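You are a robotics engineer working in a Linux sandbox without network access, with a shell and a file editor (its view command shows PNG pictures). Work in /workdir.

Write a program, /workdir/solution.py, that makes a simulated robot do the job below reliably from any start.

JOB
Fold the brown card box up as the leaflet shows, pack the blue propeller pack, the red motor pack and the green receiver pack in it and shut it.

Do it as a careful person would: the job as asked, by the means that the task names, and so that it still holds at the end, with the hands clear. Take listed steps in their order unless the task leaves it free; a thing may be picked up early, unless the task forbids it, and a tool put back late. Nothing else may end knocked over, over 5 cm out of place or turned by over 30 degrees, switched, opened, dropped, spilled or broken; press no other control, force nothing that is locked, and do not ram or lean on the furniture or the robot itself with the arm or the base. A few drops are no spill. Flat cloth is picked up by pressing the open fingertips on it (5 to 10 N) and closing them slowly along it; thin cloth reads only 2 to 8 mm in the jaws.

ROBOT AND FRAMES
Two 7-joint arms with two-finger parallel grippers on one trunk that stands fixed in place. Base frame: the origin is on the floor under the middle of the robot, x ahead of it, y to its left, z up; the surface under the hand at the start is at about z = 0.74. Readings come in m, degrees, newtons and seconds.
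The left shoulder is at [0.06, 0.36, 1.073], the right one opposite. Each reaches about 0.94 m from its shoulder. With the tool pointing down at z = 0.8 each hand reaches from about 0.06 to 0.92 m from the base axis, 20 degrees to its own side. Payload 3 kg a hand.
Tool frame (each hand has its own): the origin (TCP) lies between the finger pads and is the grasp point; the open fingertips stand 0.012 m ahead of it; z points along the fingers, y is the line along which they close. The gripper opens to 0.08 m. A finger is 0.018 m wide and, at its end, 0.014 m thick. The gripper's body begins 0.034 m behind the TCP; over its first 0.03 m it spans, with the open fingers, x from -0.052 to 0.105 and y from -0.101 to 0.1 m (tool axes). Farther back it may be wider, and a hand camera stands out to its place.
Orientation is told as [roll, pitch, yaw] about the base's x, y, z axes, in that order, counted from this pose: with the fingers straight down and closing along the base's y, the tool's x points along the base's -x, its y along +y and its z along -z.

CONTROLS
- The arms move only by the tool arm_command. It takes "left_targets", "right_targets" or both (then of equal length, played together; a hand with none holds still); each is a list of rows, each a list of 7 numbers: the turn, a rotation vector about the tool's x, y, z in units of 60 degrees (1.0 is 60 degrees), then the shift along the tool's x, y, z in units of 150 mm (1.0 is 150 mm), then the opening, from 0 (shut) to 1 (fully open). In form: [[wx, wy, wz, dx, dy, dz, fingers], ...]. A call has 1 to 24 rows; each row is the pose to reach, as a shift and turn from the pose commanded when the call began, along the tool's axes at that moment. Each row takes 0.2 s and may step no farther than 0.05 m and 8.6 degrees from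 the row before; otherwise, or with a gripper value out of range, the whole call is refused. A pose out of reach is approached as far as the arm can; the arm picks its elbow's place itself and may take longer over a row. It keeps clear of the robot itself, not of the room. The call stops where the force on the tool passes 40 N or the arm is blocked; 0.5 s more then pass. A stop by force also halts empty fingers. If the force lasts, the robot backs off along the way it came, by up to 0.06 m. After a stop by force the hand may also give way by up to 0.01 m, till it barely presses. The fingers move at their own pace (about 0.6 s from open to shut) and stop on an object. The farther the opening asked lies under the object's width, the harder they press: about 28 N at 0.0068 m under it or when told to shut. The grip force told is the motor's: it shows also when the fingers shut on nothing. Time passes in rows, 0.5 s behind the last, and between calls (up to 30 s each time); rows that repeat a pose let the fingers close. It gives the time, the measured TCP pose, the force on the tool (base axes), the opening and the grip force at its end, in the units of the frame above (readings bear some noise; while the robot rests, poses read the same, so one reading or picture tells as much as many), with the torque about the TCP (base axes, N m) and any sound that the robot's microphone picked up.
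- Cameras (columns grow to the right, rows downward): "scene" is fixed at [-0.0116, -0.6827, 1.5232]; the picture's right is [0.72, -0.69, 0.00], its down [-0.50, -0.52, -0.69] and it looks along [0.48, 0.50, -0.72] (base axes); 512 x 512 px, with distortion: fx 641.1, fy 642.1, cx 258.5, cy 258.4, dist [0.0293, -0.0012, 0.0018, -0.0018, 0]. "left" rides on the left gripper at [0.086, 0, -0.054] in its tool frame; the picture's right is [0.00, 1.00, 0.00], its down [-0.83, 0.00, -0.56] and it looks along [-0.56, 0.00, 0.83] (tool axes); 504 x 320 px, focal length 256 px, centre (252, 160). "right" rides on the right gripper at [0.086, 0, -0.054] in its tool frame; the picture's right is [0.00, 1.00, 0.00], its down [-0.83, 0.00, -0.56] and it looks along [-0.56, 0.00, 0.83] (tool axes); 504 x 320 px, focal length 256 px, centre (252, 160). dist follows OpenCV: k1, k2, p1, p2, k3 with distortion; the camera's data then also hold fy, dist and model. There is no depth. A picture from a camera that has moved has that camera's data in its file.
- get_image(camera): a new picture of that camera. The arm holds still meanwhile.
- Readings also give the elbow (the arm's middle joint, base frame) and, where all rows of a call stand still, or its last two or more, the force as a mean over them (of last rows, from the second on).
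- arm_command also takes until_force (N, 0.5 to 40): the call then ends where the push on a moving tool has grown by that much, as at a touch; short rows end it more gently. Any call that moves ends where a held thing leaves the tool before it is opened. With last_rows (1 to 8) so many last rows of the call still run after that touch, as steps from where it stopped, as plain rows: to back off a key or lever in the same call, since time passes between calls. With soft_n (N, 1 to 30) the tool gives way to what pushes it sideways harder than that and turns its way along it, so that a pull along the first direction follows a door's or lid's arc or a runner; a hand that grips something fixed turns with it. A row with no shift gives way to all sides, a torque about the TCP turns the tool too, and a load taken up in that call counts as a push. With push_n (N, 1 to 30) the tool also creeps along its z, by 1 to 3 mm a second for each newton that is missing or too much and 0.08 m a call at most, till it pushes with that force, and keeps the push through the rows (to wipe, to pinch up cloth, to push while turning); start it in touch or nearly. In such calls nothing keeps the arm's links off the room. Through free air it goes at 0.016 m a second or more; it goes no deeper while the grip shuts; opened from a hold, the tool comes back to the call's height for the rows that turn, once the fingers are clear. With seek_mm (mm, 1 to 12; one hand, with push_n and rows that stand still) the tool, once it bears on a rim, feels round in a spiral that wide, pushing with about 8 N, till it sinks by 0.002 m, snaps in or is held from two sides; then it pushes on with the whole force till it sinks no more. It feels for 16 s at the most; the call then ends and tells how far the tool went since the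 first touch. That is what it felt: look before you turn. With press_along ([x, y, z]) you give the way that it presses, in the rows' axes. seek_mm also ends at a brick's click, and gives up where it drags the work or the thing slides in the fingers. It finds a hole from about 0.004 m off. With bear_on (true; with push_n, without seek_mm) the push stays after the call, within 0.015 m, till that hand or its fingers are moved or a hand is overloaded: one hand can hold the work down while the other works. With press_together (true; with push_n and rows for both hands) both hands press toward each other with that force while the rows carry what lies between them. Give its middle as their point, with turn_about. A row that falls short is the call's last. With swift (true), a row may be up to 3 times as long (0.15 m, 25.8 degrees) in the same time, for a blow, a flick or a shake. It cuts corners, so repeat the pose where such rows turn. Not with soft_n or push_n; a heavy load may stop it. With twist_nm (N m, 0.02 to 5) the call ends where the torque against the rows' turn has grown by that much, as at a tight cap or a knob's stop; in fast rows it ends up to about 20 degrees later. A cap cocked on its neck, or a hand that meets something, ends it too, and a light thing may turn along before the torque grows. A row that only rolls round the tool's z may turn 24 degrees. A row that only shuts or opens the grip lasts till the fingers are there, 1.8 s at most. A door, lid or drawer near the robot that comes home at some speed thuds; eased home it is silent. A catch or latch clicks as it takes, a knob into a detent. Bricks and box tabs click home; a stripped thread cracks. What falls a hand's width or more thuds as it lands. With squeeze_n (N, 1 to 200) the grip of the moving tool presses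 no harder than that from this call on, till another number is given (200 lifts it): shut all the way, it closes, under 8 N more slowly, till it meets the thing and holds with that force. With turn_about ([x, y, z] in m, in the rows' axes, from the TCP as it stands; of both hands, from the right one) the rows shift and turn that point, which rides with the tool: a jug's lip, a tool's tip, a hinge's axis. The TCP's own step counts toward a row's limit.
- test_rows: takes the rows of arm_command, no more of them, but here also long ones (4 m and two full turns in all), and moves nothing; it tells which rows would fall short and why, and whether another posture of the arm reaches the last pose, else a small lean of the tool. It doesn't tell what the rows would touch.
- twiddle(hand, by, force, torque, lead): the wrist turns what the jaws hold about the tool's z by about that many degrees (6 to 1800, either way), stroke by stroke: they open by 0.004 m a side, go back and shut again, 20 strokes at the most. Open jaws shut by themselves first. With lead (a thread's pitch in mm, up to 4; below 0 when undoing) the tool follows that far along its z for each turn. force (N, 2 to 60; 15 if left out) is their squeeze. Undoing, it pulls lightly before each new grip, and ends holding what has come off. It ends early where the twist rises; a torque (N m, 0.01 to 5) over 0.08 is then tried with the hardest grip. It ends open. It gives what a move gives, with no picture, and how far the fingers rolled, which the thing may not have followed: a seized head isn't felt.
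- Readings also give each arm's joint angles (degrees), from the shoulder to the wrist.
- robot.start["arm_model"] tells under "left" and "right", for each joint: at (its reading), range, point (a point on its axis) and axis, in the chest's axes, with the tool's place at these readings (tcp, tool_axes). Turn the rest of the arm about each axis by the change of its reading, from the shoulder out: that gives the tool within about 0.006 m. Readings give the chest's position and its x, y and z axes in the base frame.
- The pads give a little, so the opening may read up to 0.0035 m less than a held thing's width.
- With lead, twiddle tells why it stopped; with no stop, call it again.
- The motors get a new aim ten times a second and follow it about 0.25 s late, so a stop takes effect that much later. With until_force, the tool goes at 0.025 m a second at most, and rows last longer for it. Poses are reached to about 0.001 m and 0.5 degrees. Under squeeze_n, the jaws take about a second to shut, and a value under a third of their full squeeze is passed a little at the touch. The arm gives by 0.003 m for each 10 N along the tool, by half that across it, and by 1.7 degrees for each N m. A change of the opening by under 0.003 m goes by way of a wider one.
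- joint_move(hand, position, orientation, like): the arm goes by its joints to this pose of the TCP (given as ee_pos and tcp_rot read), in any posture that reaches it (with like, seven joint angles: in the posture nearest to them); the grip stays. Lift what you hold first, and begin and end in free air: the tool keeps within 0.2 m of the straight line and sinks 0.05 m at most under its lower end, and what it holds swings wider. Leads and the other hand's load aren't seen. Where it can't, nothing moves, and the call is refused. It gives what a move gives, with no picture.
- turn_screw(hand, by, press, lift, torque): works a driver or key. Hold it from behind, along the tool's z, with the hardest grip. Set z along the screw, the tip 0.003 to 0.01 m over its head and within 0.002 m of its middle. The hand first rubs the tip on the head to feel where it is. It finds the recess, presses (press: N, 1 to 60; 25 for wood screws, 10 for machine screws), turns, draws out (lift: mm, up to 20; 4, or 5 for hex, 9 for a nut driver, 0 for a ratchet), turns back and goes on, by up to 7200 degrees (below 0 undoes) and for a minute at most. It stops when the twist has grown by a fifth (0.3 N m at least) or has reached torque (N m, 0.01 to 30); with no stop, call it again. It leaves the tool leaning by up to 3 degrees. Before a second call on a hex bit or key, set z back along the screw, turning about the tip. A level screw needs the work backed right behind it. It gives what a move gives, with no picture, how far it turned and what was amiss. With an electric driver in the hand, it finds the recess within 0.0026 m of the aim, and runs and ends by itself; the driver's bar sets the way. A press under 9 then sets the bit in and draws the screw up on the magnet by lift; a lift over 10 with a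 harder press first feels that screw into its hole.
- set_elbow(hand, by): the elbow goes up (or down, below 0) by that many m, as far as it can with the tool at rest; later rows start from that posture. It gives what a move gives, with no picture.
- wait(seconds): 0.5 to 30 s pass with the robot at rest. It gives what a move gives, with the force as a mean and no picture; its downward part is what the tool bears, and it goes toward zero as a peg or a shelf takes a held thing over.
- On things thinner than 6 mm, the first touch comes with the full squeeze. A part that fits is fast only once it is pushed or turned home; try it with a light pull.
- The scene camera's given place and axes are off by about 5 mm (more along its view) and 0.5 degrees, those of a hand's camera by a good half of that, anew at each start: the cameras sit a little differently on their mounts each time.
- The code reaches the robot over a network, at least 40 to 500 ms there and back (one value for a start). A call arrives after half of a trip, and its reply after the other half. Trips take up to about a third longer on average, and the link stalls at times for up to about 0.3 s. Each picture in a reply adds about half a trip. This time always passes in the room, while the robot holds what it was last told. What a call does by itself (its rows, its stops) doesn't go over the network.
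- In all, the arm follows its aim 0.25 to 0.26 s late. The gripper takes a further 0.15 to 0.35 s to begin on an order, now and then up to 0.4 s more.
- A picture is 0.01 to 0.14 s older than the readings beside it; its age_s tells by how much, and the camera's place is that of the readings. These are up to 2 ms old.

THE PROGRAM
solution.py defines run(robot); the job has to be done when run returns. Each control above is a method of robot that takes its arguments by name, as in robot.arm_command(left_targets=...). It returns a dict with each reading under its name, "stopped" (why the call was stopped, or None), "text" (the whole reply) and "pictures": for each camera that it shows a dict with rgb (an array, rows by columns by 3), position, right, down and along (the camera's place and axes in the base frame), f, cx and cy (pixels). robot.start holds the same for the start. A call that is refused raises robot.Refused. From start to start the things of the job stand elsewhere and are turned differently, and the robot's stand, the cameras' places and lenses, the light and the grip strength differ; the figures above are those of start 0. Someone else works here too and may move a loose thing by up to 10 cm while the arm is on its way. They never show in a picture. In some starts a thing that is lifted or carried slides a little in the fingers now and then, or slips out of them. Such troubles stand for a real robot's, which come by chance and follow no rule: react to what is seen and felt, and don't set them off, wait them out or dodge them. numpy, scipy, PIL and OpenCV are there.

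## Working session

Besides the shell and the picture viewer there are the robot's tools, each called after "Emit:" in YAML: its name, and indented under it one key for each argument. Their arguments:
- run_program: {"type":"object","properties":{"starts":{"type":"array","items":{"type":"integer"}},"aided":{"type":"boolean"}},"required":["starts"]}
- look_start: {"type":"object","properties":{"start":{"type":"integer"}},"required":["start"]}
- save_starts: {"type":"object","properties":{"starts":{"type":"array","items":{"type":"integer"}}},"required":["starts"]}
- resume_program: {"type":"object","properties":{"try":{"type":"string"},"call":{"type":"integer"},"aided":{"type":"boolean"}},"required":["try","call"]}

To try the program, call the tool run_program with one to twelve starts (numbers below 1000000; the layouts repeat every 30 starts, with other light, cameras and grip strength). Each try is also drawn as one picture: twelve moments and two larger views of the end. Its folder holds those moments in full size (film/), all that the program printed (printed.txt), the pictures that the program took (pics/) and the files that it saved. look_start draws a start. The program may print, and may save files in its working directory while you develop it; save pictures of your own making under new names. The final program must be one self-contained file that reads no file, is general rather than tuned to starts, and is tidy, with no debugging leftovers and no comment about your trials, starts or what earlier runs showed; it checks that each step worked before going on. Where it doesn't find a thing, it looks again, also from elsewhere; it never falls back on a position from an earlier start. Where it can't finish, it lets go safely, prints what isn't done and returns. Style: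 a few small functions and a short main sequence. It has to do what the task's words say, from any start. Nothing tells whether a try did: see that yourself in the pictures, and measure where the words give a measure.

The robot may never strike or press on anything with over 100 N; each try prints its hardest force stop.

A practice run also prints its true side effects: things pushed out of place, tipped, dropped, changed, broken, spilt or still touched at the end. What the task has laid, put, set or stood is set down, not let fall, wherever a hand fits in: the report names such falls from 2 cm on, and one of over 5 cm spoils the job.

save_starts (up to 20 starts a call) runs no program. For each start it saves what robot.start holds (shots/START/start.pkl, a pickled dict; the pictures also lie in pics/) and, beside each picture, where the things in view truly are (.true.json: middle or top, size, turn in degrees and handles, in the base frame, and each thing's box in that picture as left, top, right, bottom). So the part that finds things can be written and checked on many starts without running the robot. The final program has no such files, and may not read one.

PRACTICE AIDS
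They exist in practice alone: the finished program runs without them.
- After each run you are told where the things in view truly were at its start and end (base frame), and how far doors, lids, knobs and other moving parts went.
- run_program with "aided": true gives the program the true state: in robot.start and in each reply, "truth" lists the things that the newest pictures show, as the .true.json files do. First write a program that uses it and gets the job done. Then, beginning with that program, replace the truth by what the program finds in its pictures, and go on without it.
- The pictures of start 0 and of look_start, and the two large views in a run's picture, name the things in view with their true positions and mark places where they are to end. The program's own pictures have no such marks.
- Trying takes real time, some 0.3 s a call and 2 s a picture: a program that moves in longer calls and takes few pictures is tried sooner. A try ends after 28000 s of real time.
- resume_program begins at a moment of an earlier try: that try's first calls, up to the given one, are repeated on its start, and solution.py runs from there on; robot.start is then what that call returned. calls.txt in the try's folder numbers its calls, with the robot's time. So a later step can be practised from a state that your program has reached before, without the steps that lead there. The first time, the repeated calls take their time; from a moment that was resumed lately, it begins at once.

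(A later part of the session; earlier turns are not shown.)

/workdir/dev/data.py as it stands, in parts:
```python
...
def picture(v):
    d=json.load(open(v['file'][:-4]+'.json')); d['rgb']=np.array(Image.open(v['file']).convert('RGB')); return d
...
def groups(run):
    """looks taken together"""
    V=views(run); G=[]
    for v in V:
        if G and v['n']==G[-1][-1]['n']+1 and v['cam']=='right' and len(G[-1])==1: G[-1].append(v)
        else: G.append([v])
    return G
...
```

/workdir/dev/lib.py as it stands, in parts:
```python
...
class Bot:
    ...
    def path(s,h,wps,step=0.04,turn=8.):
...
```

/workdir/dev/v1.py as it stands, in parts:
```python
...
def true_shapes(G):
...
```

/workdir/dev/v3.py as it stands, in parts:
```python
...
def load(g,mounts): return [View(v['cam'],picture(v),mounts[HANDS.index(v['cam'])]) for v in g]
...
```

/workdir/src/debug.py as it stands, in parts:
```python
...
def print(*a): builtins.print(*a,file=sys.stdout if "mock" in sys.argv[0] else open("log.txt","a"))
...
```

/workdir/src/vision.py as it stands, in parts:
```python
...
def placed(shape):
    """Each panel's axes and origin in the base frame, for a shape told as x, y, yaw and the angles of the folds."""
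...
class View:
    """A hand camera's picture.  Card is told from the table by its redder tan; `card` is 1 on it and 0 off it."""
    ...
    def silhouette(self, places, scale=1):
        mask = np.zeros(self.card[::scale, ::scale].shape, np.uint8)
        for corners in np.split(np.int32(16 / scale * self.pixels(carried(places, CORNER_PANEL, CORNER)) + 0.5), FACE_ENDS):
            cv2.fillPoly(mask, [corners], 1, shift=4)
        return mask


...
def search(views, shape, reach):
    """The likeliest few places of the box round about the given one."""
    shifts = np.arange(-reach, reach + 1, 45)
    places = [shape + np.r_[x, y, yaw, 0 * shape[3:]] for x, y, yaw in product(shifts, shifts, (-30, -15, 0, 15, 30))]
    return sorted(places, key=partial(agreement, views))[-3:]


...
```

View /tmp/m.png

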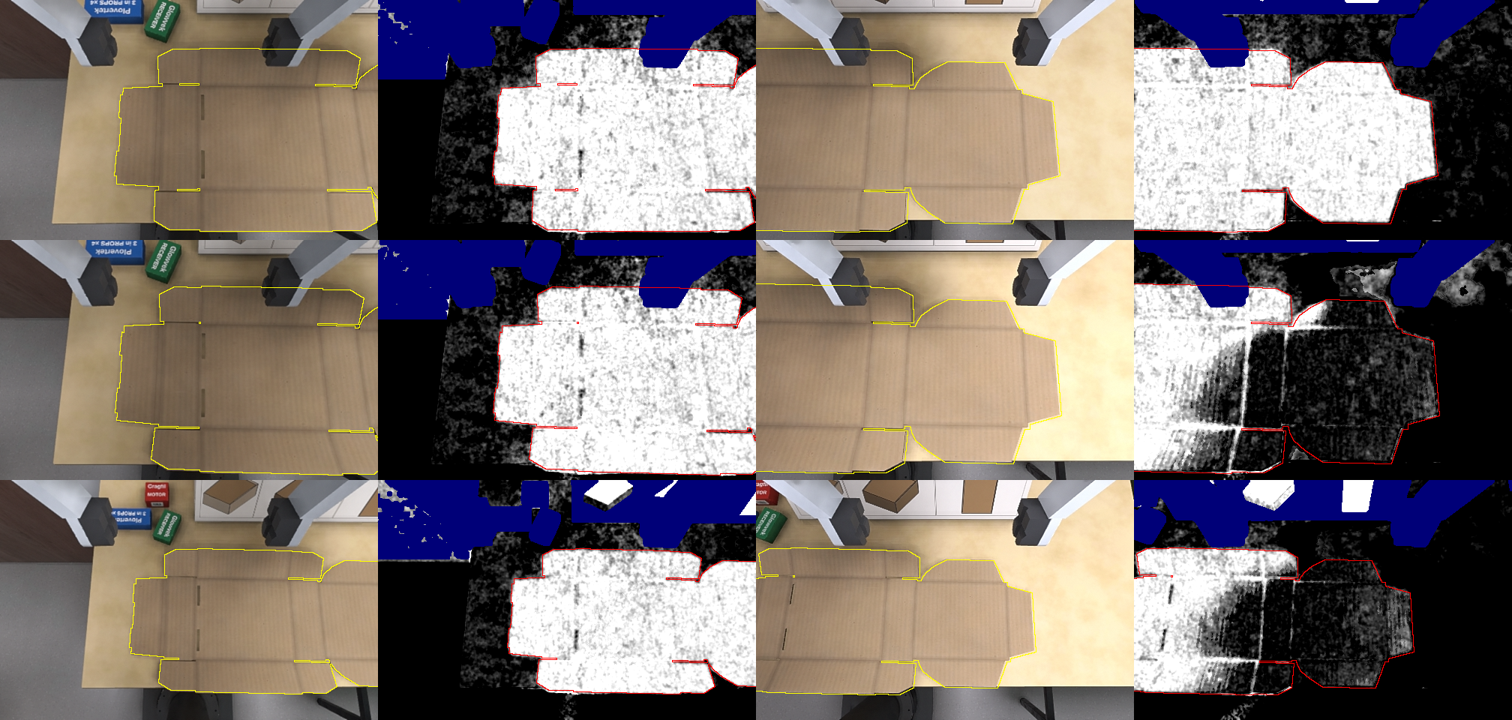

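```bash
cd /workdir; cat dev/v9.py; sed -n 1,60p dev/v1.py; cat > /tmp/a.py <<'E'
import sys; sys.path.insert(0,'dev')
exec(open("dev/v1.py").read().split("if __name__")[0])
np.set_printoptions(precision=3,suppress=True,linewidth=200)
G=groups('runs/102_start13'); S=true_shapes(G)
_o=over_table
def over_table(tan,b,brown):
    global D; r=_o(tan,b,brown); D=tan,b,brown,r; return r
for i in(12,13,15):
    v=G[i][1]; w=View(v['cam'],picture(v),np.zeros(7)); m=w.silhouette(placed(S[i])); tan,b,brown,(t,span)=D
    ins=cv2.erode(m,np.ones((9,9)))>0; out=cv2.dilate(m,np.ones((9,9)))==0; L=np.int32(20*b)
    print(i,'span',round(span,3))
    for l in range(88,111,1):
        a=brown&(L==l)
        if a.sum()>30: print('  ',l,round(np.exp(l/20)),'card',(a&ins).sum(),np.median(tan[a&ins]).round(3) if (a&ins).any() else '','table',(a&out).sum(),np.median(tan[a&out]).round(3) if (a&out).any() else '','est',np.median((tan-t)[a]).round(3))
E
python3 /tmp/a.py
```

```text
# card map error near the true silhouette
import sys,pickle,os; sys.path.insert(0,'dev')
exec(open("dev/v1.py").read().split("if __name__")[0])
R=[]
for run in sys.argv[1:]:
    G=groups(run); S=true_shapes(G); E=[]
    for i,(g,sh) in enumerate(zip(G,S)):
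        if g[0]['tag'][0]=='pack' or i%2: continue
        for v in g:
            w=View(v['cam'],picture(v),np.zeros(7)); m=w.silhouette(placed(sh)); k=np.ones((11,11),np.uint8)
            ok=(w.seen>.9)&(w.warm>.9)
            ins=(cv2.erode(m,k)>0)&ok; out=(cv2.dilate(m,k)==0)&ok&(cv2.dilate(m,np.ones((61,61),np.uint8))>0)
            E.append((np.mean(w.card[ins]<0.5),np.mean(w.card[out]>0.5),np.mean(1-w.card[ins]),np.mean(w.card[out]),i,v['cam'][0]))
    A=np.array([e[:4] for e in E]); print(run[5:],'mean',np.nanmean(A,0).round(3),'worst card',max(E)[0].round(2),*max(E)[4:],'table',*(lambda e:(e[1].round(2),*e[4:]))(max(E,key=lambda e:e[1])))
import sys; sys.path.insert(0,'dev')
from data import *
for f in ('motion','fold','vision'): exec(open(f'src/{f}.py').read())
def true_shapes(G):
    fold=dict.fromkeys(FOLDS,0.); out=[]
    for g in G:
        T=truth_of(g)
        if isinstance(g[0]['tag'][1],dict): fold.update(g[0]['tag'][1])
        fold.update({k:v['now'] for k,v in T.items() if k in fold})
        try: p=true_pose(T)
        except Exception: p=out[-1][:3]
        if not np.isfinite(p).all(): p=out[-1][:3]
        out.append(np.r_[p,[fold[k] for k in FOLDS]])
    return out
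def sil(view,shape):
    m=np.zeros(view.rgb.shape[:2],np.uint8)
    for p,a,o in zip(PANELS.values(),*placed(shape)):
        for z in (0,CARD): cv2.fillPoly(m,[np.int32(np.round(16*view.pixels(np.c_[p.corners,np.full(len(p.corners),z)]@a.T+o)))],1,shift=4)
    return m
if __name__=='__main__':
  np.set_printoptions(precision=3,suppress=True,linewidth=200)
  for s in (2,3,9,10,15,19,23,27):
    G=groups(f'runs/089_start{s}'); S=true_shapes(G); R={'left':[],'right':[]}
    for g,sh in zip(G,S):
        if g[0]['tag'][0]=='pack': continue
        for v in g:
            w=View(v['cam'],picture(v)); m=sil(w,sh); k=np.ones((15,15),np.uint8)
            ins=cv2.erode(m,k)>0; ring=(cv2.dilate(m,np.ones((45,45),np.uint8))>0)&(cv2.dilate(m,k)==0)
            ins[215:]=0; ring[215:]=0; ring&=w.warmth>0.15
            if ins.sum()>500: R[v['cam']].append([np.median(w.tan[ins]),np.median(w.tan[ring]),np.median(w.warmth[ins]),np.median(w.warmth[ring]),np.subtract(*np.percentile(w.tan[ring],[84,16]))/2,np.percentile(w.tan[ins],5),np.percentile(w.tan[ins],95)])
    for c in R: A=np.array(R[c]); print(s,c[0],np.median(A,0),'range card',A[:,0].min().round(3),A[:,0].max().round(3),'table',A[:,1].min().round(3),A[:,1].max().round(3))
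12 span 0.045
   88 81 card 65 0.119 table 6 0.068 est 0.063
   89 86 card 615 0.113 table 50 0.075 est 0.066
   90 90 card 1062 0.114 table 127 0.082 est 0.069
   91 95 card 1614 0.116 table 136 0.08 est 0.07
   92 99 card 2693 0.115 table 151 0.075 est 0.071
   93 105 card 2827 0.116 table 337 0.08 est 0.073
   94 110 card 3328 0.118 table 624 0.08 est 0.074
   95 116 card 4932 0.118 table 567 0.076 est 0.073
   96 122 card 4798 0.114 table 975 0.072 est 0.069
   97 128 card 5924 0.109 table 1114 0.067 est 0.064
   98 134 card 6488 0.102 table 520 0.061 est 0.058
   99 141 card 6882 0.098 table 537 0.058 est 0.055
   100 148 card 9656 0.099 table 459 0.06 est 0.054
   101 156 card 13987 0.1 table 561 0.061 est 0.055
   102 164 card 10410 0.102 table 645 0.062 est 0.057
   103 172 card 2077 0.103 table 701 0.064 est 0.059
   104 181 card 4 0.098 table 913 0.061 est 0.062
   105 191 card 0  table 1370 0.058 est 0.059
   106 200 card 0  table 2989 0.052 est 0.05
   107 211 card 0  table 7965 0.042 est 0.042
   108 221 card 0  table 8663 0.033 est 0.035
13 span 0.045
   89 86 card 20 0.109 table 0  est 0.07
   90 90 card 394 0.108 table 48 0.071 est 0.068
   91 95 card 774 0.114 table 61 0.076 est 0.068
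   92 99 card 1481 0.114 table 157 0.081 est 0.069
   93 105 card 2022 0.114 table 166 0.075 est 0.07
   94 110 card 2878 0.115 table 292 0.076 est 0.072
   95 116 card 2435 0.117 table 517 0.077 est 0.074
   96 122 card 3406 0.118 table 702 0.078 est 0.073
   97 128 card 5088 0.118 table 628 0.076 est 0.069
   98 134 card 5281 0.113 table 1105 0.07 est 0.068
   99 141 card 6229 0.108 table 914 0.067 est 0.075
   100 148 card 6443 0.101 table 452 0.059 est 0.087
   101 156 card 7081 0.098 table 504 0.059 est 0.096
   102 164 card 11784 0.1 table 500 0.061 est 0.099
   103 172 card 13003 0.1 table 530 0.062 est 0.099
   104 181 card 9095 0.102 table 641 0.062 est 0.096
   105 191 card 627 0.103 table 787 0.063 est 0.089
   106 200 card 0  table 1005 0.06 est 0.074
   107 211 card 0  table 754 0.057 est 0.051
15 span 0.045
   88 81 card 7 0.113 table 67 0.135 est 0.096
   89 86 card 7 0.109 table 54 0.13 est 0.087
   90 90 card 15 0.112 table 74 0.124 est 0.079
   91 95 card 29 0.114 table 42 0.075 est 0.074
   92 99 card 379 0.118 table 130 0.079 est 0.072
   93 105 card 1317 0.117 table 237 0.074 est 0.072
   94 110 card 2152 0.117 table 359 0.073 est 0.073
   95 116 card 5219 0.118 table 717 0.076 est 0.073
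   96 122 card 5236 0.118 table 903 0.075 est 0.072
   97 128 card 4380 0.114 table 854 0.14 est 0.071
   98 134 card 3439 0.108 table 233 0.069 est 0.074
   99 141 card 4752 0.103 table 280 0.065 est 0.084
   100 148 card 5237 0.099 table 218 0.061 est 0.095
   101 156 card 7373 0.099 table 296 0.059 est 0.101
   102 164 card 10024 0.1 table 363 0.058 est 0.099
   103 172 card 6614 0.102 table 479 0.059 est 0.094
   104 181 card 1147 0.103 table 521 0.063 est 0.085
   105 191 card 0  table 751 0.064 est 0.072
   106 200 card 0  table 733 0.061 est 0.06
   107 211 card 0  table 2346 0.053 est 0.054
   108 221 card 0  table 79 0.043 est 0.051
```

```bash
cd /workdir; ls -d runs/0[89]*_start* runs/1*_start* | while read d; do [ -f $d/views.jsonl ] && echo -n "$(basename $d):$(wc -l < $d/views.jsonl) "; done; echo; cat > dev/v10.py <<'E'
# cache of views for the card map
import sys,pickle; sys.path.insert(0,'dev')
exec(open("dev/v1.py").read().split("if __name__")[0])
_o=over_table
def over_table(tan,b,brown):
    global D; D=tan.copy(),b,brown; return _o(tan,b,brown)
C=[]
for run in sys.argv[1:]:
    G=groups(run); S=true_shapes(G)
    for i,(g,sh) in enumerate(zip(G,S)):
        if g[0]['tag'][0]=='pack' or (i%2 and 'start13' not in run): continue
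        for v in g:
            w=View(v['cam'],picture(v),np.zeros(7)); m=w.silhouette(placed(sh)); k=np.ones((11,11),np.uint8)
            ok=(w.seen>.9)&(w.warm>.9)
            ins=(cv2.erode(m,k)>0)&ok; out=(cv2.dilate(m,k)==0)&ok&(cv2.dilate(m,np.ones((61,61),np.uint8))>0)
            C.append((run[5:],i,v['cam'][0],np.float16(D[0]),np.float16(D[1]),np.packbits(D[2]),np.packbits(ins),np.packbits(out)))
pickle.dump(C,open('/tmp/cards.pkl','wb')); print(len(C))
E
python3 dev/v10.py runs/089_start* runs/102_start* runs/101_start* 2>&1 | tail -3; ls -la /tmp/cards.pkl
```

```text
089_start10:67 089_start15:64 089_start19:32 089_start2:54 089_start23:68 089_start27:44 089_start3:37 089_start9:13 090_start3:2 091_start3:2 092_start3:2 093_start3:2 094_start3:2 097_start3:2 098_start3:2 099_start3:4 100_start13:48 100_start15:44 100_start19:58 100_start23:28 100_start27:75 100_start3:62 100_start6:67 100_start9:32 101_start9:2 102_start1:60 102_start11:29 102_start13:48 102_start15:63 102_start23:30 102_start27:76 102_start4:63 102_start5:60 102_start6:66 102_start7:72 102_start8:28 102_start9:58 
    assert len(V)==len(fs),(len(V),len(fs))
           ^^^^^^^^^^^^^^^
AssertionError: (2, 3)ls: cannot access '/tmp/cards.pkl': No such file or directory
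```

```bash
cd /workdir; time python3 dev/v10.py runs/089_start* runs/102_start* runs/100_start* 2>&1 | tail -3; ls -la /tmp/cards.pkl; cat > dev/v11.py <<'E'
import pickle,numpy as np,cv2,time,sys
from itertools import product
from scipy.ndimage import gaussian_filter1d
C=pickle.load(open('/tmp/cards.pkl','rb'))
U=lambda b: np.unpackbits(b)[:320*504].reshape(320,504)>0
def old(tan, brightness, brown):
    levels, smooth = np.int32(20 * brightness), cv2.blur(tan, (5, 5))[brown]
    table, span = np.full(120, np.percentile(smooth, 6) + 0.01), 0.06
    for _ in range(5):
        above = smooth - table[levels[brown]]
        card = above > span / 2
        span = np.clip((above @ card + 0.06) / (card.sum() + 1) - above @ ~card / ((~card).sum() + 1), 0.045, 0.08)
        total, count = (gaussian_filter1d(np.bincount(levels[brown], part, 120), 1.5) for part in (above - span * card, np.ones(len(card))))
        table += total / (count + 5)
    return tan - table[levels], span
def new(tan, brightness, brown, starts=((-0.01,0.045),(0.01,0.06),(-0.025,0.045)), lo=0.035, n=6, sig=1.5):
    levels = np.int32(20 * brightness)
    smooth, at = cv2.blur(tan, (5, 5))[brown][::7], levels[brown][::7]
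    count = gaussian_filter1d(np.bincount(at, minlength=120) + 0.0, sig) + 1
    def fit(offset, span):
        table = np.full(120, np.percentile(smooth, 6) + offset)
        for _ in range(n):
            above = smooth - table[at]
            card = above > span / 2
            span = np.clip((above @ card + 0.06) / (card.sum() + 1) - above @ ~card / ((~card).sum() + 1), lo, 0.08)
            table += gaussian_filter1d(np.bincount(at, above - span * card, 120), sig) / count
        return np.abs(above - span * card).sum(), tan - table[levels], span
    return min((fit(*s) for s in starts), key=lambda r: r[0])[1:]
def ev(name,f):
    E=[]; t=time.time()
    for run,i,c,tan,b,br,ins,out in C:
        ins,out=U(ins),U(out)
        if ins.sum()<500 or out.sum()<500: continue
        t_,span=f(np.float32(tan),np.float32(b),U(br)); card=np.clip(t_/span,0,1)
        E.append((np.mean(card[ins]<0.5),np.mean(card[out]>0.5),np.mean(1-card[ins]),np.mean(card[out]),span,run,i,c))
    A=np.array([e[:5] for e in E]); print(name,'mean',A.mean(0).round(3),'n>.15',(A[:,:2]>.15).sum(0),'span',np.percentile(A[:,4],[0,5,50,95]).round(3),round((time.time()-t)/len(E),3))
    print('    card',[(round(e[0],2),*e[5:]) for e in sorted(E)[-4:]]); print('    table',[(round(e[1],2),*e[5:]) for e in sorted(E,key=lambda e:e[1])[-4:]])
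if __name__=='__main__':
    ev('old',old); ev('new',new)
    ev('new2',lambda *a:new(*a,starts=((-0.01,0.045),(0.01,0.06))))
    ev('single',lambda *a:new(*a,starts=((0,0.045),)))
E
python3 dev/v11.py
```

```text
715
-rw-r--r-- 1 agent agent 504657580 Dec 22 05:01 /tmp/cards.pkl
old mean [0.016 0.014 0.075 0.084 0.047] n>.15 [10  9] span [0.045 0.045 0.045 0.053] 0.019
    card [(np.float64(0.6), '102_start13', 18, 'r'), (np.float64(0.6), '102_start13', 15, 'r'), (np.float64(0.62), '102_start13', 13, 'r'), (np.float64(0.64), '102_start13', 14, 'r')]
    table [(np.float64(0.22), '102_start11', 14, 'l'), (np.float64(0.27), '102_start13', 25, 'l'), (np.float64(0.3), '089_start3', 18, 'l'), (np.float64(0.41), '102_start9', 28, 'r')]
new mean [0.015 0.067 0.072 0.123 0.043] n>.15 [ 6 62] span [0.035 0.036 0.042 0.049] 0.012
    card [(np.float64(0.19), '100_start15', 24, 'l'), (np.float64(0.19), '102_start9', 28, 'r'), (np.float64(0.2), '089_start15', 22, 'l'), (np.float64(0.23), '102_start15', 30, 'l')]
    table [(np.float64(0.9), '089_start3', 0, 'l'), (np.float64(0.9), '100_start3', 0, 'l'), (np.float64(0.9), '089_start2', 26, 'l'), (np.float64(0.95), '102_start5', 0, 'l')]
new2 mean [0.014 0.014 0.071 0.078 0.044] n>.15 [6 9] span [0.035 0.038 0.043 0.051] 0.009
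    card [(np.float64(0.19), '100_start15', 24, 'l'), (np.float64(0.19), '102_start9', 28, 'r'), (np.float64(0.2), '089_start15', 22, 'l'), (np.float64(0.23), '102_start15', 30, 'l')]
    table [(np.float64(0.22), '102_start11', 14, 'l'), (np.float64(0.27), '102_start13', 25, 'l'), (np.float64(0.3), '089_start3', 18, 'l'), (np.float64(0.42), '102_start9', 28, 'r')]
single mean [0.014 0.021 0.071 0.085 0.044] n>.15 [ 5 25] span [0.035 0.039 0.044 0.05 ] 0.006
    card [(np.float64(0.16), '100_start15', 24, 'l'), (np.float64(0.19), '102_start9', 28, 'r'), (np.float64(0.19), '089_start15', 22, 'l'), (np.float64(0.21), '102_start15', 30, 'l')]
    table [(np.float64(0.4), '102_start5', 32, 'l'), (np.float64(0.41), '102_start9', 28, 'r'), (np.float64(0.41), '102_start5', 18, 'l'), (np.float64(0.44), '089_start2', 28, 'r')]
real	0m24.913s
user	0m22.750s
sys	0m1.762s
```

```bash
cd /workdir; rm /tmp/cards.pkl; cat > dev/pins.py <<'E'
import re,glob,sys,numpy as np,collections
D=collections.defaultdict(list)
for d in glob.glob(f'runs/{sys.argv[1]}_start*'):
    L=open(d+'/log.txt').read().split('\n'); i=0
    while i<len(L):
        if ' pin:' in L[i]:
            j=i
            while ' pin:' in L[j] or ' null' in L[j]: j+=1
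            def P(l):
                m=re.search(r' ([LR])\[([^\]]*)\] g\S+ F\[([^\]]*)\]',l); return m[1],np.array(m[2].split(),float),np.array(m[3].split(),float)
            try: h,p,f=P(L[i]); _,p2,f2=P(L[j-1])
            except Exception: i=j; continue
            nxt=L[j].split()[1].split(':')[0] if L[j].startswith('[') else '?'
            D[(h,nxt,int(round(p[0]/35)*35),int(round(p[1]/25)*25))].append((*f,*f2,j-i)); i=j
        else: i+=1
np.set_printoptions(precision=0,suppress=True,linewidth=200)
for k,v in sorted(D.items()):
    v=np.array(v); print(k,len(v),'first z',np.percentile(v[:,2],[0,50,100]),'last x',np.percentile(v[:,3],[0,50,100]),'y',np.percentile(v[:,4],[0,50,100]),'z',np.percentile(v[:,5],[0,50,100]),'calls %.1f'%v[:,6].mean())
E
python3 dev/pins.py 102; grep -h "limit at" runs/102_*/log.txt | sed -E 's/  +/ /g' | cut -c1-110
```

```text
('L', 'crease', 0, -75) 11 first z [ 4. 12. 16.] last x [-7. -4. -1.] y [0. 2. 2.] z [19. 26. 28.] calls 3.6
('L', 'fold_ear', 0, 175) 12 first z [16. 25. 30.] last x [-8. -5. -3.] y [-1.  2.  4.] z [26. 28. 30.] calls 1.7
('L', 'lift_edge', -35, -225) 3 first z [11. 18. 21.] last x [-5. -4. -3.] y [ 8. 10. 11.] z [27. 28. 29.] calls 3.0
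('L', 'lift_edge', -35, -200) 6 first z [14. 21. 23.] last x [-5. -4. -4.] y [ 8. 11. 12.] z [28. 29. 31.] calls 2.8
('L', 'lift_edge', -35, 25) 12 first z [13. 22. 26.] last x [-5. -2.  1.] y [ 5.  8. 10.] z [28. 30. 31.] calls 2.2
('L', 'lift_lid', 0, 75) 7 first z [20. 23. 32.] last x [-6. -5. -1.] y [-2.  0.  3.] z [25. 25. 28.] calls 1.7
('L', 'raise_back', 0, 75) 9 first z [16. 24. 36.] last x [-5. -3.  1.] y [-1.  0.  2.] z [24. 27. 28.] calls 1.7
('L', 'swing_lid', 0, 75) 5 first z [11. 14. 17.] last x [-4. -2.  0.] y [-1.  1.  1.] z [16. 17. 17.] calls 1.6
('R', '?', 0, -150) 1 first z [4. 4. 4.] last x [1. 1. 1.] y [1. 1. 1.] z [1. 1. 1.] calls 3.0
('R', 'crease', 0, -325) 7 first z [21. 25. 33.] last x [-8. -4. -2.] y [2. 2. 4.] z [29. 29. 30.] calls 1.9
('R', 'crease', 0, -150) 24 first z [21. 28. 35.] last x [-9. -4.  1.] y [-2.  1.  4.] z [26. 28. 30.] calls 1.4
('R', 'fold_ear', 0, -250) 11 first z [25. 27. 34.] last x [-7. -4. -2.] y [1. 3. 5.] z [26. 27. 30.] calls 1.4
('R', 'fold_ear', 0, -150) 24 first z [20. 27. 37.] last x [-8. -6.  0.] y [-1.  1.  5.] z [26. 28. 30.] calls 1.6
('R', 'lift_edge', 0, -25) 11 first z [23. 28. 34.] last x [-7. -5. -1.] y [-4. -1.  1.] z [28. 31. 32.] calls 1.7
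('R', 'lift_edge', 0, 0) 1 first z [25. 25. 25.] last x [-5. -5. -5.] y [-3. -3. -3.] z [30. 30. 30.] calls 3.0
('R', 'lift_edge', 35, -275) 4 first z [28. 31. 31.] last x [-12. -10.  -7.] y [-2. -1.  0.] z [28. 31. 31.] calls 1.0
('R', 'lift_edge', 35, -250) 9 first z [ 4. 30. 36.] last x [-11.  -9.  -2.] y [-6. -1.  2.] z [29. 30. 32.] calls 1.6
('R', 'lift_edge', 35, -25) 12 first z [18. 26. 32.] last x [-12.  -9.  -7.] y [-7. -4. -1.] z [28. 30. 32.] calls 1.9
[120] lift_edge:258 L[ 1.3 206. 0.7] g13.9/0 F[0 1 5] rF[-2 -2 5] b[-3 -1 0]1 fs=58 ns=62 ['stopped in row 3 (
[45] shove_blank:239 R[ -1. -357.2 0.9] g60.3/0 F[ 0 -1 0] b[-1 0 0]-0 ['stopped in row 8 (right hand): the fo
[46] shove_blank:239 L[ 0. 199.3 170.5] g0.0/30 F[0 0 0] R[ 0.7 -345.6 1. ] g60.3/0 F[0 0 0] b[0 8 0]-0 ['stop
[141] pin:206 R[ -1.4 -155.8 6.6] g80.2/0 F[ 0 -1 4] b[0 0 0]-0 fs=61 ['stopped in row 13 (right hand): the fo
[142] pin:206 L[117.3 130.9 91.1] g0.0/30 F[-1 0 0] R[ -1.4 -155.8 6.5] g79.7/0 F[-11 1 38] b[ 0 -1 0]-0 fs=61
[143] pin:206 L[117.8 132.2 90. ] g0.0/30 F[1 1 1] R[ -0. -157.2 6.4] g80.1/0 F[ 3 -2 5] b[ 1 -1 0]-0 fs=61 ['
While trying to fold the far front ear to 90 degrees: a move was stopped: stopped in row 5 (right hand): the f
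[65] shove_blank:239 R[ -2. -197.5 1.2] g59.4/0 F[-1 0 1] b[ 2 158 1]-1 ['stopped in row 22 (right hand): the 
[180] lift_edge:258 L[ -0.1 205.6 0.8] g13.9/0 F[1 0 0] rF[-2 0 9] b[ 0 -2 0]0 fs=63 ns=60 ['stopped in row 3 
[206] lock_front:380 L[ 0.8 84.4 9.9] g9.2/32 F[0 3 1] R[ 3.2 -84.5 47.8] g29.2/0 F[0 0 9] b[1 1 0]0 fs=90 FW=
[149] lock_front:374 L[-0.4 82.7 12.3] g9.0/35 F[0 3 1] R[ -0.3 -83.7 46.6] g30.5/0 F[ 0 1 10] b[6 0 0]0 fs=90
[150] lock_front:374 L[ 0.2 83.4 11.8] g8.9/35 F[0 3 0] R[ -0.1 -83.9 46.6] g30.4/0 F[-1 0 10] b[6 0 0]0 fs=90
While trying to fold the front wall to 90 degrees: a move was stopped: stopped in row 5 (right hand): the forc
[51] shove_blank:239 R[ 3.3 -351.2 0.8] g59.5/0 F[0 0 0] b[0 2 0]0 ['stopped in row 9 (right hand): the force 
[52] shove_blank:239 L[ 0.8 198. 168.4] g0.0/19 F[ 0 -1 0] R[ -1.2 -253.8 0.9] g59.5/0 F[0 0 1] b[ 1 102 0]0 [
[75] travel:194 L[-58.6 19.8 73.6] g49.8/0 F[-1 1 0] R[ 1.8 -156.5 6.6] g80.0/0 F[ 1 -1 2] b[ 4 -1 0]-1 fs=64 
[177] lock_front:380 L[ 2.2 83.8 9.5] g9.1/42 F[-2 3 5] R[ 0.1 -85.5 46.9] g29.4/0 F[2 0 7] b[ 2 1 -1]0 fbe=94
[234] pin:206 R[ 36.7 -261.7 6.9] g80.0/0 F[0 1 4] b[1 0 0]0 fw=25 fs=89 ns=90 ['stopped in row 13 (right hand
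[114] lift_edge:258 L[ 0.4 207.2 0.4] g0.0/0 F[-1 0 5] rF[-3 -1 31] b[-1 0 -1]-0 fs=60 nbe=95 ns=63 ['stopped 
[206] lift_edge:259 L[-113.5 -218.1 5.3] g0.0/23 F[-1 1 0] rF[1 0 4] b[5 0 0]-0 fs=90 fw=9 nbe=96 ns=90 ['stop
```

```bash
cd /workdir; for s in 1 4 5 6 7 9 27 15; do echo "== $s"; grep -A1 -B1 "lift_edge:259" runs/102_start$s/log.txt | grep -E "\-2[0-9][0-9]\.[0-9]* " | grep -v "^SEE" | sed -E 's/  +/ /g; s/\[ /[/g; s/ \]/]/g; s/ (fs|ns|iw|wt|FW|nbe|fbe|nfe|ffe)=[0-9]+//g; s/lift_edge://; s/ g0.[0-9]\/[0-9]+//' | cut -c1-120; grep -E "^SEE.* (fw|nw)[0-9]" runs/102_start$s/log.txt | grep -oE " (fw|nw)[0-9/]+" | tr -d '\n'; echo; done
```

```text
== 1
[223] 258 lF[-6 8 27] R[117.2 -258.1 2.3] F[18 -5 0] b[0 -6 0]-1 fw=2 
[224] 259 lF[-7 7 27] R[98.5 -256.2 30.6] F[0 0 0] b[0 -6 0]-1 fw=10 
[225] crack:269 lF[-7 5 26] R[127.1 -256.3 9.2] F[0 0 0] b[0 -6 0]-1 fw=10 
[242] 258 L[-121. -216.6 0.4] F[-17 2 -1] rF[-5 0 30] b[0 -1 0]0 fw=10 
[243] 259 L[-98.4 -215.1 33.9] F[0 0 0] rF[0 0 28] b[4 -1 0]0 fw=10 
[244] crack:269 L[-127.1 -214.6 9.3] F[0 0 0] rF[1 -1 28] b[4 -1 0]0 fw=10 
[265] 258 L[-112.2 -215.7 0.7] F[-16 2 2] rF[4 -2 24] b[7 -1 0]-1 fw=10 
[266] 259 L[-95.3 -216.3 32.7] F[-9 4 4] rF[7 -2 22] b[9 -1 0]-1 nw=49 fw=10 
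[267] crack:269 L[-127.1 -215. 9.] F[0 1 0] rF[5 -1 22] b[9 -1 0]-1 nw=21 fw=10 
 fw9/10 nw0 nw19 fw12/11 fw33/8 fw33/8 fw10/13
== 4
[173] 258 lF[-6 8 28] R[117.8 -257.6 1.1] F[18 -4 0] b[1 -3 0]-0 
[174] 259 lF[-7 7 27] R[102.2 -256.4 32.] F[9 -3 3] b[1 -4 0]-0 fw=47 
[175] crack:269 lF[-6 8 28] R[127.7 -255.2 9.4] F[0 -1 0] b[1 -4 0]-0 fw=20 
[195] 258 L[-113.2 -216.5 0.8] F[-17 5 4] rF[4 -2 24] b[5 -1 0]0 fw=20 
[196] 259 L[-93.4 -216.9 32.7] F[-5 0 0] rF[7 -1 23] b[8 -1 0]-1 fw=20 nw=56 
[197] crack:269 L[-126. -216.4 8.9] F[-1 -1 0] rF[7 -2 24] b[8 -1 0]-1 fw=20 nw=25 
 fw15/20 nw3 nw25 fw90/88 nw90/88
== 5
[171] 258 lF[-6 9 30] R[116.9 -258.5 0.7] F[17 -3 1] b[0 -5 0]0 
[172] 259 lF[-6 8 29] R[101.5 -257.1 31.8] F[9 -2 3] b[-1 -5 0]0 fw=47 
[173] crack:269 lF[-7 8 30] R[125.4 -256.2 7.8] F[0 0 0] b[-1 -5 0]0 fw=16 
[195] 258 L[-113.7 -215.1 0.8] F[-17 4 2] rF[5 -2 27] b[6 -1 0]-1 fw=16 
[196] 259 L[-93.1 -216.3 33.1] F[-5 -1 0] rF[8 -2 26] b[8 -1 0]-1 fw=16 nw=57 
[197] crack:269 L[-127.2 -215. 8.3] F[0 1 0] rF[9 -2 26] b[8 -1 0]-1 fw=16 nw=27 
 fw13/16 nw19 fw92/91 nw89/89
== 6
[192] 258 lF[-6 8 30] R[118.4 -258.1 0.8] F[18 -3 1] b[2 -2 0]-1 
[193] 259 lF[-7 7 29] R[101.4 -257.5 30.6] F[7 -1 2] b[3 -2 0]-1 fw=53 
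[194] crack:269 lF[-6 8 29] R[126.5 -256.7 9.7] F[-1 0 0] b[3 -3 0]-1 fw=24 
[216] 258 L[-111.3 -216.3 0.7] F[-19 6 4] rF[8 -2 20] b[8 0 0]-0 fw=24 
[217] 259 L[-94.5 -217.2 33.1] F[-8 1 3] rF[9 -2 20] b[10 0 0]-0 fw=24 nw=49 
[218] crack:269 L[-125.7 -216.2 9.] F[0 -1 0] rF[7 -2 21] b[9 0 0]-0 fw=24 nw=21 
 fw14/24 fw14/24 nw12 fw91/89 nw89/88
== 7
[206] 258 lF[-6 7 31] R[118.2 -257.2 1.1] F[17 -3 0] b[0 -1 0]-1 
[207] 259 lF[-6 7 30] R[100.8 -256.1 31.8] F[5 -1 0] b[0 -1 0]-1 fw=54 
[208] crack:269 lF[-5 7 31] R[127.6 -255.7 9.6] F[0 0 0] b[0 -1 0]-1 fw=25 
[227] 258 L[-117.6 -216.6 0.5] F[-18 1 -2] rF[-7 -2 29] b[1 0 0]-0 fw=25 
[228] 259 L[-93.8 -216. 34.] F[0 0 0] rF[4 -2 25] b[8 1 0]-0 fw=25 
[229] crack:269 L[-128.2 -216.5 9.] F[1 -1 -1] rF[5 -1 24] b[8 1 0]-0 fw=25 
[251] 258 L[-114.5 -216.6 0.6] F[-18 6 3] rF[4 -5 26] b[4 0 0]0 fw=25 
[252] 259 L[-95.8 -217.3 32.2] F[-6 0 1] rF[7 -4 26] b[6 0 0]0 fw=25 nw=55 
[253] crack:269 L[-127.2 -216. 8.7] F[0 0 0] rF[6 -5 25] b[6 0 0]0 fw=25 nw=25 
 fw18/25 fw18/25 nw1 fw18/25 nw24 fw92/89 nw91/89
== 9
[185] 258 lF[-6 10 29] R[117.1 -256.4 1.8] F[17 -6 0] b[-1 -2 0]0 fw=1 
[186] 259 lF[-5 7 28] R[97. -254.7 29.4] F[0 0 0] b[-1 -3 0]0 fw=9 
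[187] crack:269 lF[-5 7 28] R[126.4 -255. 10.1] F[-1 0 0] b[-1 -3 0]0 fw=9 
[205] 258 L[-117.9 -217.8 0.6] F[-17 0 -1] rF[-7 -1 29] b[1 0 0]1 fw=9 
[206] 259 L[-113.5 -218.1 5.3] F[-1 1 0] rF[1 0 4] b[5 0 0]-0 fw=9 ['stopped in row 5 (right hand): the force on the too
[207] 259 L[-96.7 -214.5 31.5] F[0 0 0] R[39.1 -265.4 6.4] g80.0/0 F[-1 -12 31] b[5 0 0]-0 fw=9 
[208] crack:269 L[-127.8 -217.9 10.6] F[0 1 0] rF[0 -12 31] b[5 0 0]-0 fw=9 
[231] 258 L[-111.7 -216.2 0.6] F[-17 6 3] rF[4 -2 24] b[6 -1 0]-0 fw=9 
[232] 259 L[-89. -216.2 32.8] F[-1 0 1] rF[7 -2 24] b[9 -1 0]-0 fw=9 nw=20 
[233] crack:269 L[-127.2 -216.3 10.3] F[0 0 1] rF[6 -3 24] b[9 -1 0]-0 fw=9 nw=20 
[272] 258 lF[-5 8 26] R[118.4 -256.6 1.7] F[17 -3 2] b[1 -3 0]0 fw=11 nw=20 
[273] 259 lF[-6 7 26] R[98.5 -255.8 28.6] F[4 -2 -2] b[1 -3 0]0 fw=58 nw=20 
[274] crack:269 lF[-5 6 25] R[127.4 -255.7 9.2] F[0 -1 0] b[1 -4 0]0 fw=27 nw=20 
 fw8/9 nw0 nw18 fw7/10 fw38/27 fw90/89 nw91/90
== 27
[215] 258 lF[-5 8 28] R[117.6 -258.3 1.4] F[16 -3 0] b[1 -4 0]-1 fw=1 
[216] 259 lF[-6 7 28] R[101.6 -256.8 32.2] F[9 -1 4] b[1 -4 0]-1 fw=48 
[217] crack:269 lF[-7 7 28] R[128.5 -256.5 9.5] F[0 1 1] b[1 -4 0]-1 fw=21 
[239] 258 L[-112.2 -215.2 0.8] F[-16 2 1] rF[5 -2 23] b[7 0 0]-0 fw=21 
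[240] 259 L[-93.1 -215.6 32.3] F[-6 0 1] rF[8 -2 22] b[10 1 0]-0 nw=54 fw=21 
[241] crack:269 L[-126.5 -216.7 7.7] F[0 0 0] rF[8 -3 23] b[10 1 0]-0 nw=25 fw=21 
 fw9/21 fw9/21 nw4 fw9/21 nw31 fw91/90 nw88/87
== 15
[235] 258 lF[-6 8 29] R[117.5 -257.8 1.] F[17 -4 0] b[1 -1 0]-0 
[236] 259 lF[-6 8 28] R[102.4 -256. 32.4] F[9 -3 4] b[1 -1 0]-0 fw=49 
[237] crack:269 lF[-6 7 28] R[127.9 -256.6 8.7] F[0 1 0] b[1 -1 0]-0 fw=21 
[260] 258 L[-112.2 -215.9 0.7] F[-17 5 1] rF[6 -3 23] b[8 -1 0]-0 fw=21 
[261] 259 L[-92.4 -216.7 32.4] F[-5 -1 0] rF[8 -2 23] b[10 -1 0]-1 fw=21 nw=56 
[262] crack:269 L[-126.4 -216.3 9.4] F[0 0 0] rF[8 -2 23] b[10 -1 0]-1 fw=21 nw=26 
 fw21/21 nw18 fw91/89 nw89/89
```

```bash
cd /workdir; for s in 1 4 5 6 7 8 9 11 13 15 23 27; do echo "== $s"; grep -A1 -B1 "lift_edge:259" runs/102_start$s/log.txt | grep -vE "\-2[0-9][0-9]\.[0-9]* " | grep -v "^SEE\|^--" | sed -E 's/  +/ /g; s/\[ /[/g; s/ \]/]/g; s/ (nbe|fbe|nfe|ffe)=[0-9]+//g; s/lift_edge://; s/ g0.[0-9]\/[0-9]+//; s/^\[[0-9]+\] //; s/crack:269.*\]-?[0-9]+/->/' | cut -c1-100 | paste - - - | sed 's/258 //; s/259 //' | cut -c1-200; done
```

```text
== 1
lF[-6 7 29] R[129.4 -21. 0.9] F[19 -4 2] b[-2 -3 -1]0 	lF[-7 6 29] R[111.8 -20.2 37.5] F[11 -1 6] b[-2 -3 -1]0 fs=48 	-> fs=19 
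L[-125.2 21. 0.3] F[-16 4 1] rF[7 -2 23] b[6 -1 0]0 fs=19 	L[-104.8 20.8 37.9] F[-6 1 0] rF[7 -2 23] b[6 -1 0]-1 fs=19 ns=53 	-> fs=19 ns=23 
L[0.8 201.3 0.5] F[-2 11 3] rF[-2 -2 29] b[-1 -1 -1]-0 fs=58 ns=62 	L[0.4 182.4 36.4] F[-2 6 2] rF[-2 -2 30] b[-1 -1 -1]-0 fs=58 ns=62 iw=31 wt=16 FW=4 	-> fs=58 ns=62 iw=12 wt=3 
== 4
lF[-5 7 30] R[129.9 -22.1 1.] F[16 -3 0] b[-1 -2 0]-1 	lF[-6 6 30] R[111.1 -21.7 38.7] F[8 -2 4] b[-1 -2 0]-1 fs=49 	-> fs=18 
L[-123.2 20.9 0.8] F[-17 3 0] rF[7 -2 21] b[8 -1 0]0 fs=18 	L[-99.1 19.9 39.6] F[0 0 0] rF[8 -2 21] b[8 -1 0]0 fs=18 ns=20 	-> fs=18 ns=20 
L[-0.8 201.7 0.7] F[-1 13 3] rF[-2 0 30] b[0 0 -1]0 fs=60 ns=60 	L[-0.5 183.1 39.3] F[-1 9 6] rF[-1 -2 30] b[0 -1 -1]0 fs=59 iw=37 wt=15 ns=60 	-> fs=59 iw=15 wt=2 ns=60 
== 5
lF[-5 7 30] R[129.1 -21. 0.7] F[17 -3 1] b[-2 -2 -1]0 	lF[-5 6 30] R[110.3 -20.7 38.6] F[7 -2 3] b[-3 -2 -1]0 fs=49 	-> fs=20 
L[-125.6 21.1 0.6] F[-17 3 1] rF[6 -1 26] b[5 -1 0]-0 fs=20 	L[-102.9 20.8 38.4] F[0 0 0] rF[7 -1 26] b[6 -1 0]-0 fs=20 ns=18 	-> fs=20 ns=18 
L[-0.5 202. 0.6] F[-1 9 5] rF[-1 -3 31] b[0 -1 0]0 fs=61 ns=62 	L[0.5 183.6 37.1] F[0 6 2] rF[0 -4 31] b[0 -1 0]0 fs=59 FW=4 ns=62 wt=28 iw=16 	-> fs=59 FW=1 ns=62 wt=11 iw=4 
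== 6
lF[-7 6 31] R[130.7 -22. 1.1] F[17 -2 1] b[-1 -1 -1]-1 	lF[-6 5 31] R[112.5 -21.9 38.1] F[11 -4 6] b[-1 -1 -1]-1 fs=48 	-> fs=17 
L[-121.5 21.7 0.4] F[-18 3 1] rF[8 -1 23] b[9 -1 -1]-1 fs=17 	L[-100.8 21.1 38.3] F[-4 0 -1] rF[9 -1 23] b[10 0 -1]-1 fs=17 ns=53 	-> fs=17 ns=24 
L[-0.1 202.7 0.8] F[2 10 1] rF[-5 -3 30] b[2 1 0]-0 fs=61 ns=62 	L[-0.2 183. 37.5] F[-1 6 2] rF[-5 -3 30] b[2 1 0]-0 fs=61 ns=62 FW=3 wt=26 iw=22 	-> fs=61 ns=62 wt=10 iw=8 
== 7
lF[-4 6 29] R[130. -20.7 0.9] F[17 -4 1] b[-1 -2 0]-0 	lF[-6 6 29] R[110.8 -19.9 38.7] F[9 -2 4] b[-2 -1 0]-0 fs=49 	-> fs=21 
L[-123.6 21.6 0.8] F[-17 3 0] rF[8 -2 25] b[8 1 0]-1 fs=21 	L[-102. 19.8 38.1] F[-5 1 0] rF[9 -2 24] b[8 1 0]-1 fs=21 ns=54 	-> fs=21 ns=24 
L[0.7 202.5 0.6] F[1 9 1] rF[-5 -2 30] b[1 0 0]0 fs=61 ns=63 	L[0.4 183. 36.8] F[0 6 2] rF[-3 -5 31] b[1 0 0]0 fs=61 iw=20 wt=28 FW=3 ns=63 	-> fs=61 iw=7 wt=11 ns=63 
== 8
lF[-6 7 30] R[129.1 -22.3 0.7] F[17 -4 0] b[-2 -1 0]-1 	lF[-7 6 29] R[110.4 -21.8 38.3] F[9 -4 5] b[-3 -1 0]-1 fs=49 	-> fs=21 
L[-125.6 21.3 0.5] F[-17 3 2] rF[6 -2 22] b[6 2 -1]0 fs=21 	L[-105.1 20.2 38.6] F[-5 0 -1] rF[8 -2 22] b[7 2 -1]0 fs=21 ns=53 	-> fs=21 ns=24 
L[0.3 202.1 0.8] F[2 10 1] rF[-1 -3 29] b[-1 0 -1]-0 fs=59 ns=63 	L[0.4 184.5 38.7] F[-2 9 6] rF[0 -4 29] b[-1 0 -1]-0 fs=59 iw=38 wt=13 ns=63 	-> fs=58 iw=11 wt=-1 ns=63 
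== 9
lF[-5 5 27] R[130.8 -21.7 1.6] F[16 -1 4] b[0 -2 -1]0 	lF[-6 5 27] R[111.7 -21.8 38.6] F[9 -2 5] b[-1 -2 -1]-1 fs=48 	-> fs=21 
L[-123.5 21.3 0.6] F[-17 4 3] rF[5 -1 22] b[8 1 -1]0 fs=21 	L[-101.7 20.1 38.9] F[-5 0 -1] rF[7 -1 22] b[9 1 -1]0 fs=21 ns=54 	-> fs=21 ns=25 
L[-0.1 201.9 0.7] F[1 10 2] rF[0 -1 30] b[0 0 0]-0 fs=58 ns=63 	L[0.1 183.3 37.5] F[-1 5 2] rF[0 -1 30] b[0 0 0]-0 fs=58 iw=15 wt=30 FW=4 ns=63 	-> fs=58 iw=3 wt=12 ns=63 
== 11
lF[-6 5 32] R[129.6 -22.4 1.4] F[19 -3 0] b[-1 -3 0]-1 	lF[-6 5 31] R[111.5 -21.3 38.2] F[8 -2 4] b[-2 -3 0]-1 fs=48 	-> fs=17 
L[-123. 21.6 0.9] F[-16 3 0] rF[8 -1 21] b[8 1 0]-0 fs=17 	L[-101.4 20.2 39.6] F[-5 1 0] rF[9 -1 21] b[9 0 0]-0 fs=17 ns=54 	-> fs=17 ns=25 
L[-0.6 201.6 0.6] F[0 9 0] rF[-7 -6 35] b[-3 0 0]1 fs=58 ns=62 	L[-0.2 184.3 38.3] F[-2 9 6] rF[-6 -6 35] b[-3 0 0]1 fs=58 ns=62 wt=15 iw=35 	-> fs=58 ns=62 iw=11 
== 13
lF[-5 5 29] R[127.7 -23.4 1.2] F[18 -4 0] b[-3 -2 0]-1 	lF[-6 6 30] R[109.1 -21.5 38.6] F[9 -3 4] b[-4 -2 0]-1 fs=49 	-> fs=21 
L[-125.8 20. 0.9] F[-16 3 3] rF[4 -2 26] b[5 1 0]-0 fs=21 	L[-106.8 19.3 38.2] F[-9 2 3] rF[6 -2 25] b[6 1 0]-0 fs=21 ns=48 	-> fs=21 ns=21 
L[0.1 202.8 0.6] F[3 9 1] rF[-3 -3 28] b[0 0 0]0 fs=61 ns=62 	L[0.1 184.4 38.9] F[-2 9 7] rF[-3 -4 28] b[0 0 0]0 fs=61 ns=62 iw=38 wt=13 	-> fs=61 ns=62 iw=13 
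== 15
lF[-4 4 31] R[130.2 -20.8 0.9] F[17 -3 1] b[0 -2 0]-1 	lF[-7 6 31] R[111.1 -21. 38.2] F[9 -3 4] b[-2 -3 0]-1 fs=48 	-> fs=21 
L[-123.8 21. 0.5] F[-17 3 2] rF[6 -2 24] b[7 0 0]-0 fs=21 	L[-100.9 19.4 39.] F[-1 0 0] rF[9 -2 24] b[8 0 0]-0 fs=21 ns=20 	-> fs=21 ns=20 
L[-1. 200.9 0.9] F[0 10 2] rF[-9 -3 36] b[1 -1 0]0 fs=63 ns=60 	L[0.3 181.7 36.4] F[0 5 2] rF[-8 -3 36] b[2 -2 0]0 fs=63 ns=60 wt=22 iw=30 	-> fs=63 FW=1 ns=60 wt=8 iw=12 
== 23
lF[-5 6 29] R[129.6 -21.5 1.3] F[17 -3 0] b[-1 -2 0]-1 	lF[-6 5 29] R[110.7 -20.2 39.] F[8 -2 4] b[-1 -3 0]-1 fs=49 	-> fs=21 
L[-122.8 22.1 0.6] F[-16 3 2] rF[8 -2 20] b[8 0 0]-0 fs=21 	L[-103.1 20.2 39.3] F[-8 3 4] rF[9 -2 20] b[9 0 0]-0 fs=21 ns=51 	-> fs=21 ns=22 
L[0. 201.1 0.7] F[1 10 4] rF[-3 -1 29] b[-1 -1 0]-1 fs=59 ns=64 	L[-0.4 183.2 36.5] F[0 5 2] rF[-3 -2 30] b[-1 -1 0]0 fs=58 ns=64 FW=2 wt=31 iw=15 	-> fs=58 ns=64 FW=1 wt=12 iw=3 
== 27
lF[-4 7 31] R[129.3 -22. 0.8] F[18 -3 1] b[-2 -2 0]-1 	lF[-5 7 31] R[111.1 -21. 38.] F[11 -4 6] b[-2 -2 0]-1 fs=48 	-> fs=20 
L[-123.5 20.5 0.6] F[-17 2 2] rF[6 -1 23] b[8 0 0]-0 ns=1 fs=20 	L[-101.2 19.3 38.9] F[-4 0 -1] rF[8 -1 22] b[9 0 0]-0 ns=55 fs=20 	-> ns=25 fs=20 
L[-0.7 202. 0.8] F[1 8 2] rF[-5 -1 30] b[1 0 0]-0 ns=62 fs=62 	L[-0.7 183.6 37.5] F[1 5 2] rF[-4 -1 30] b[1 0 0]-0 ns=62 fs=62 iw=17 FW=4 wt=28 	-> ns=62 fs=62 iw=5 FW=1 wt=11 
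```

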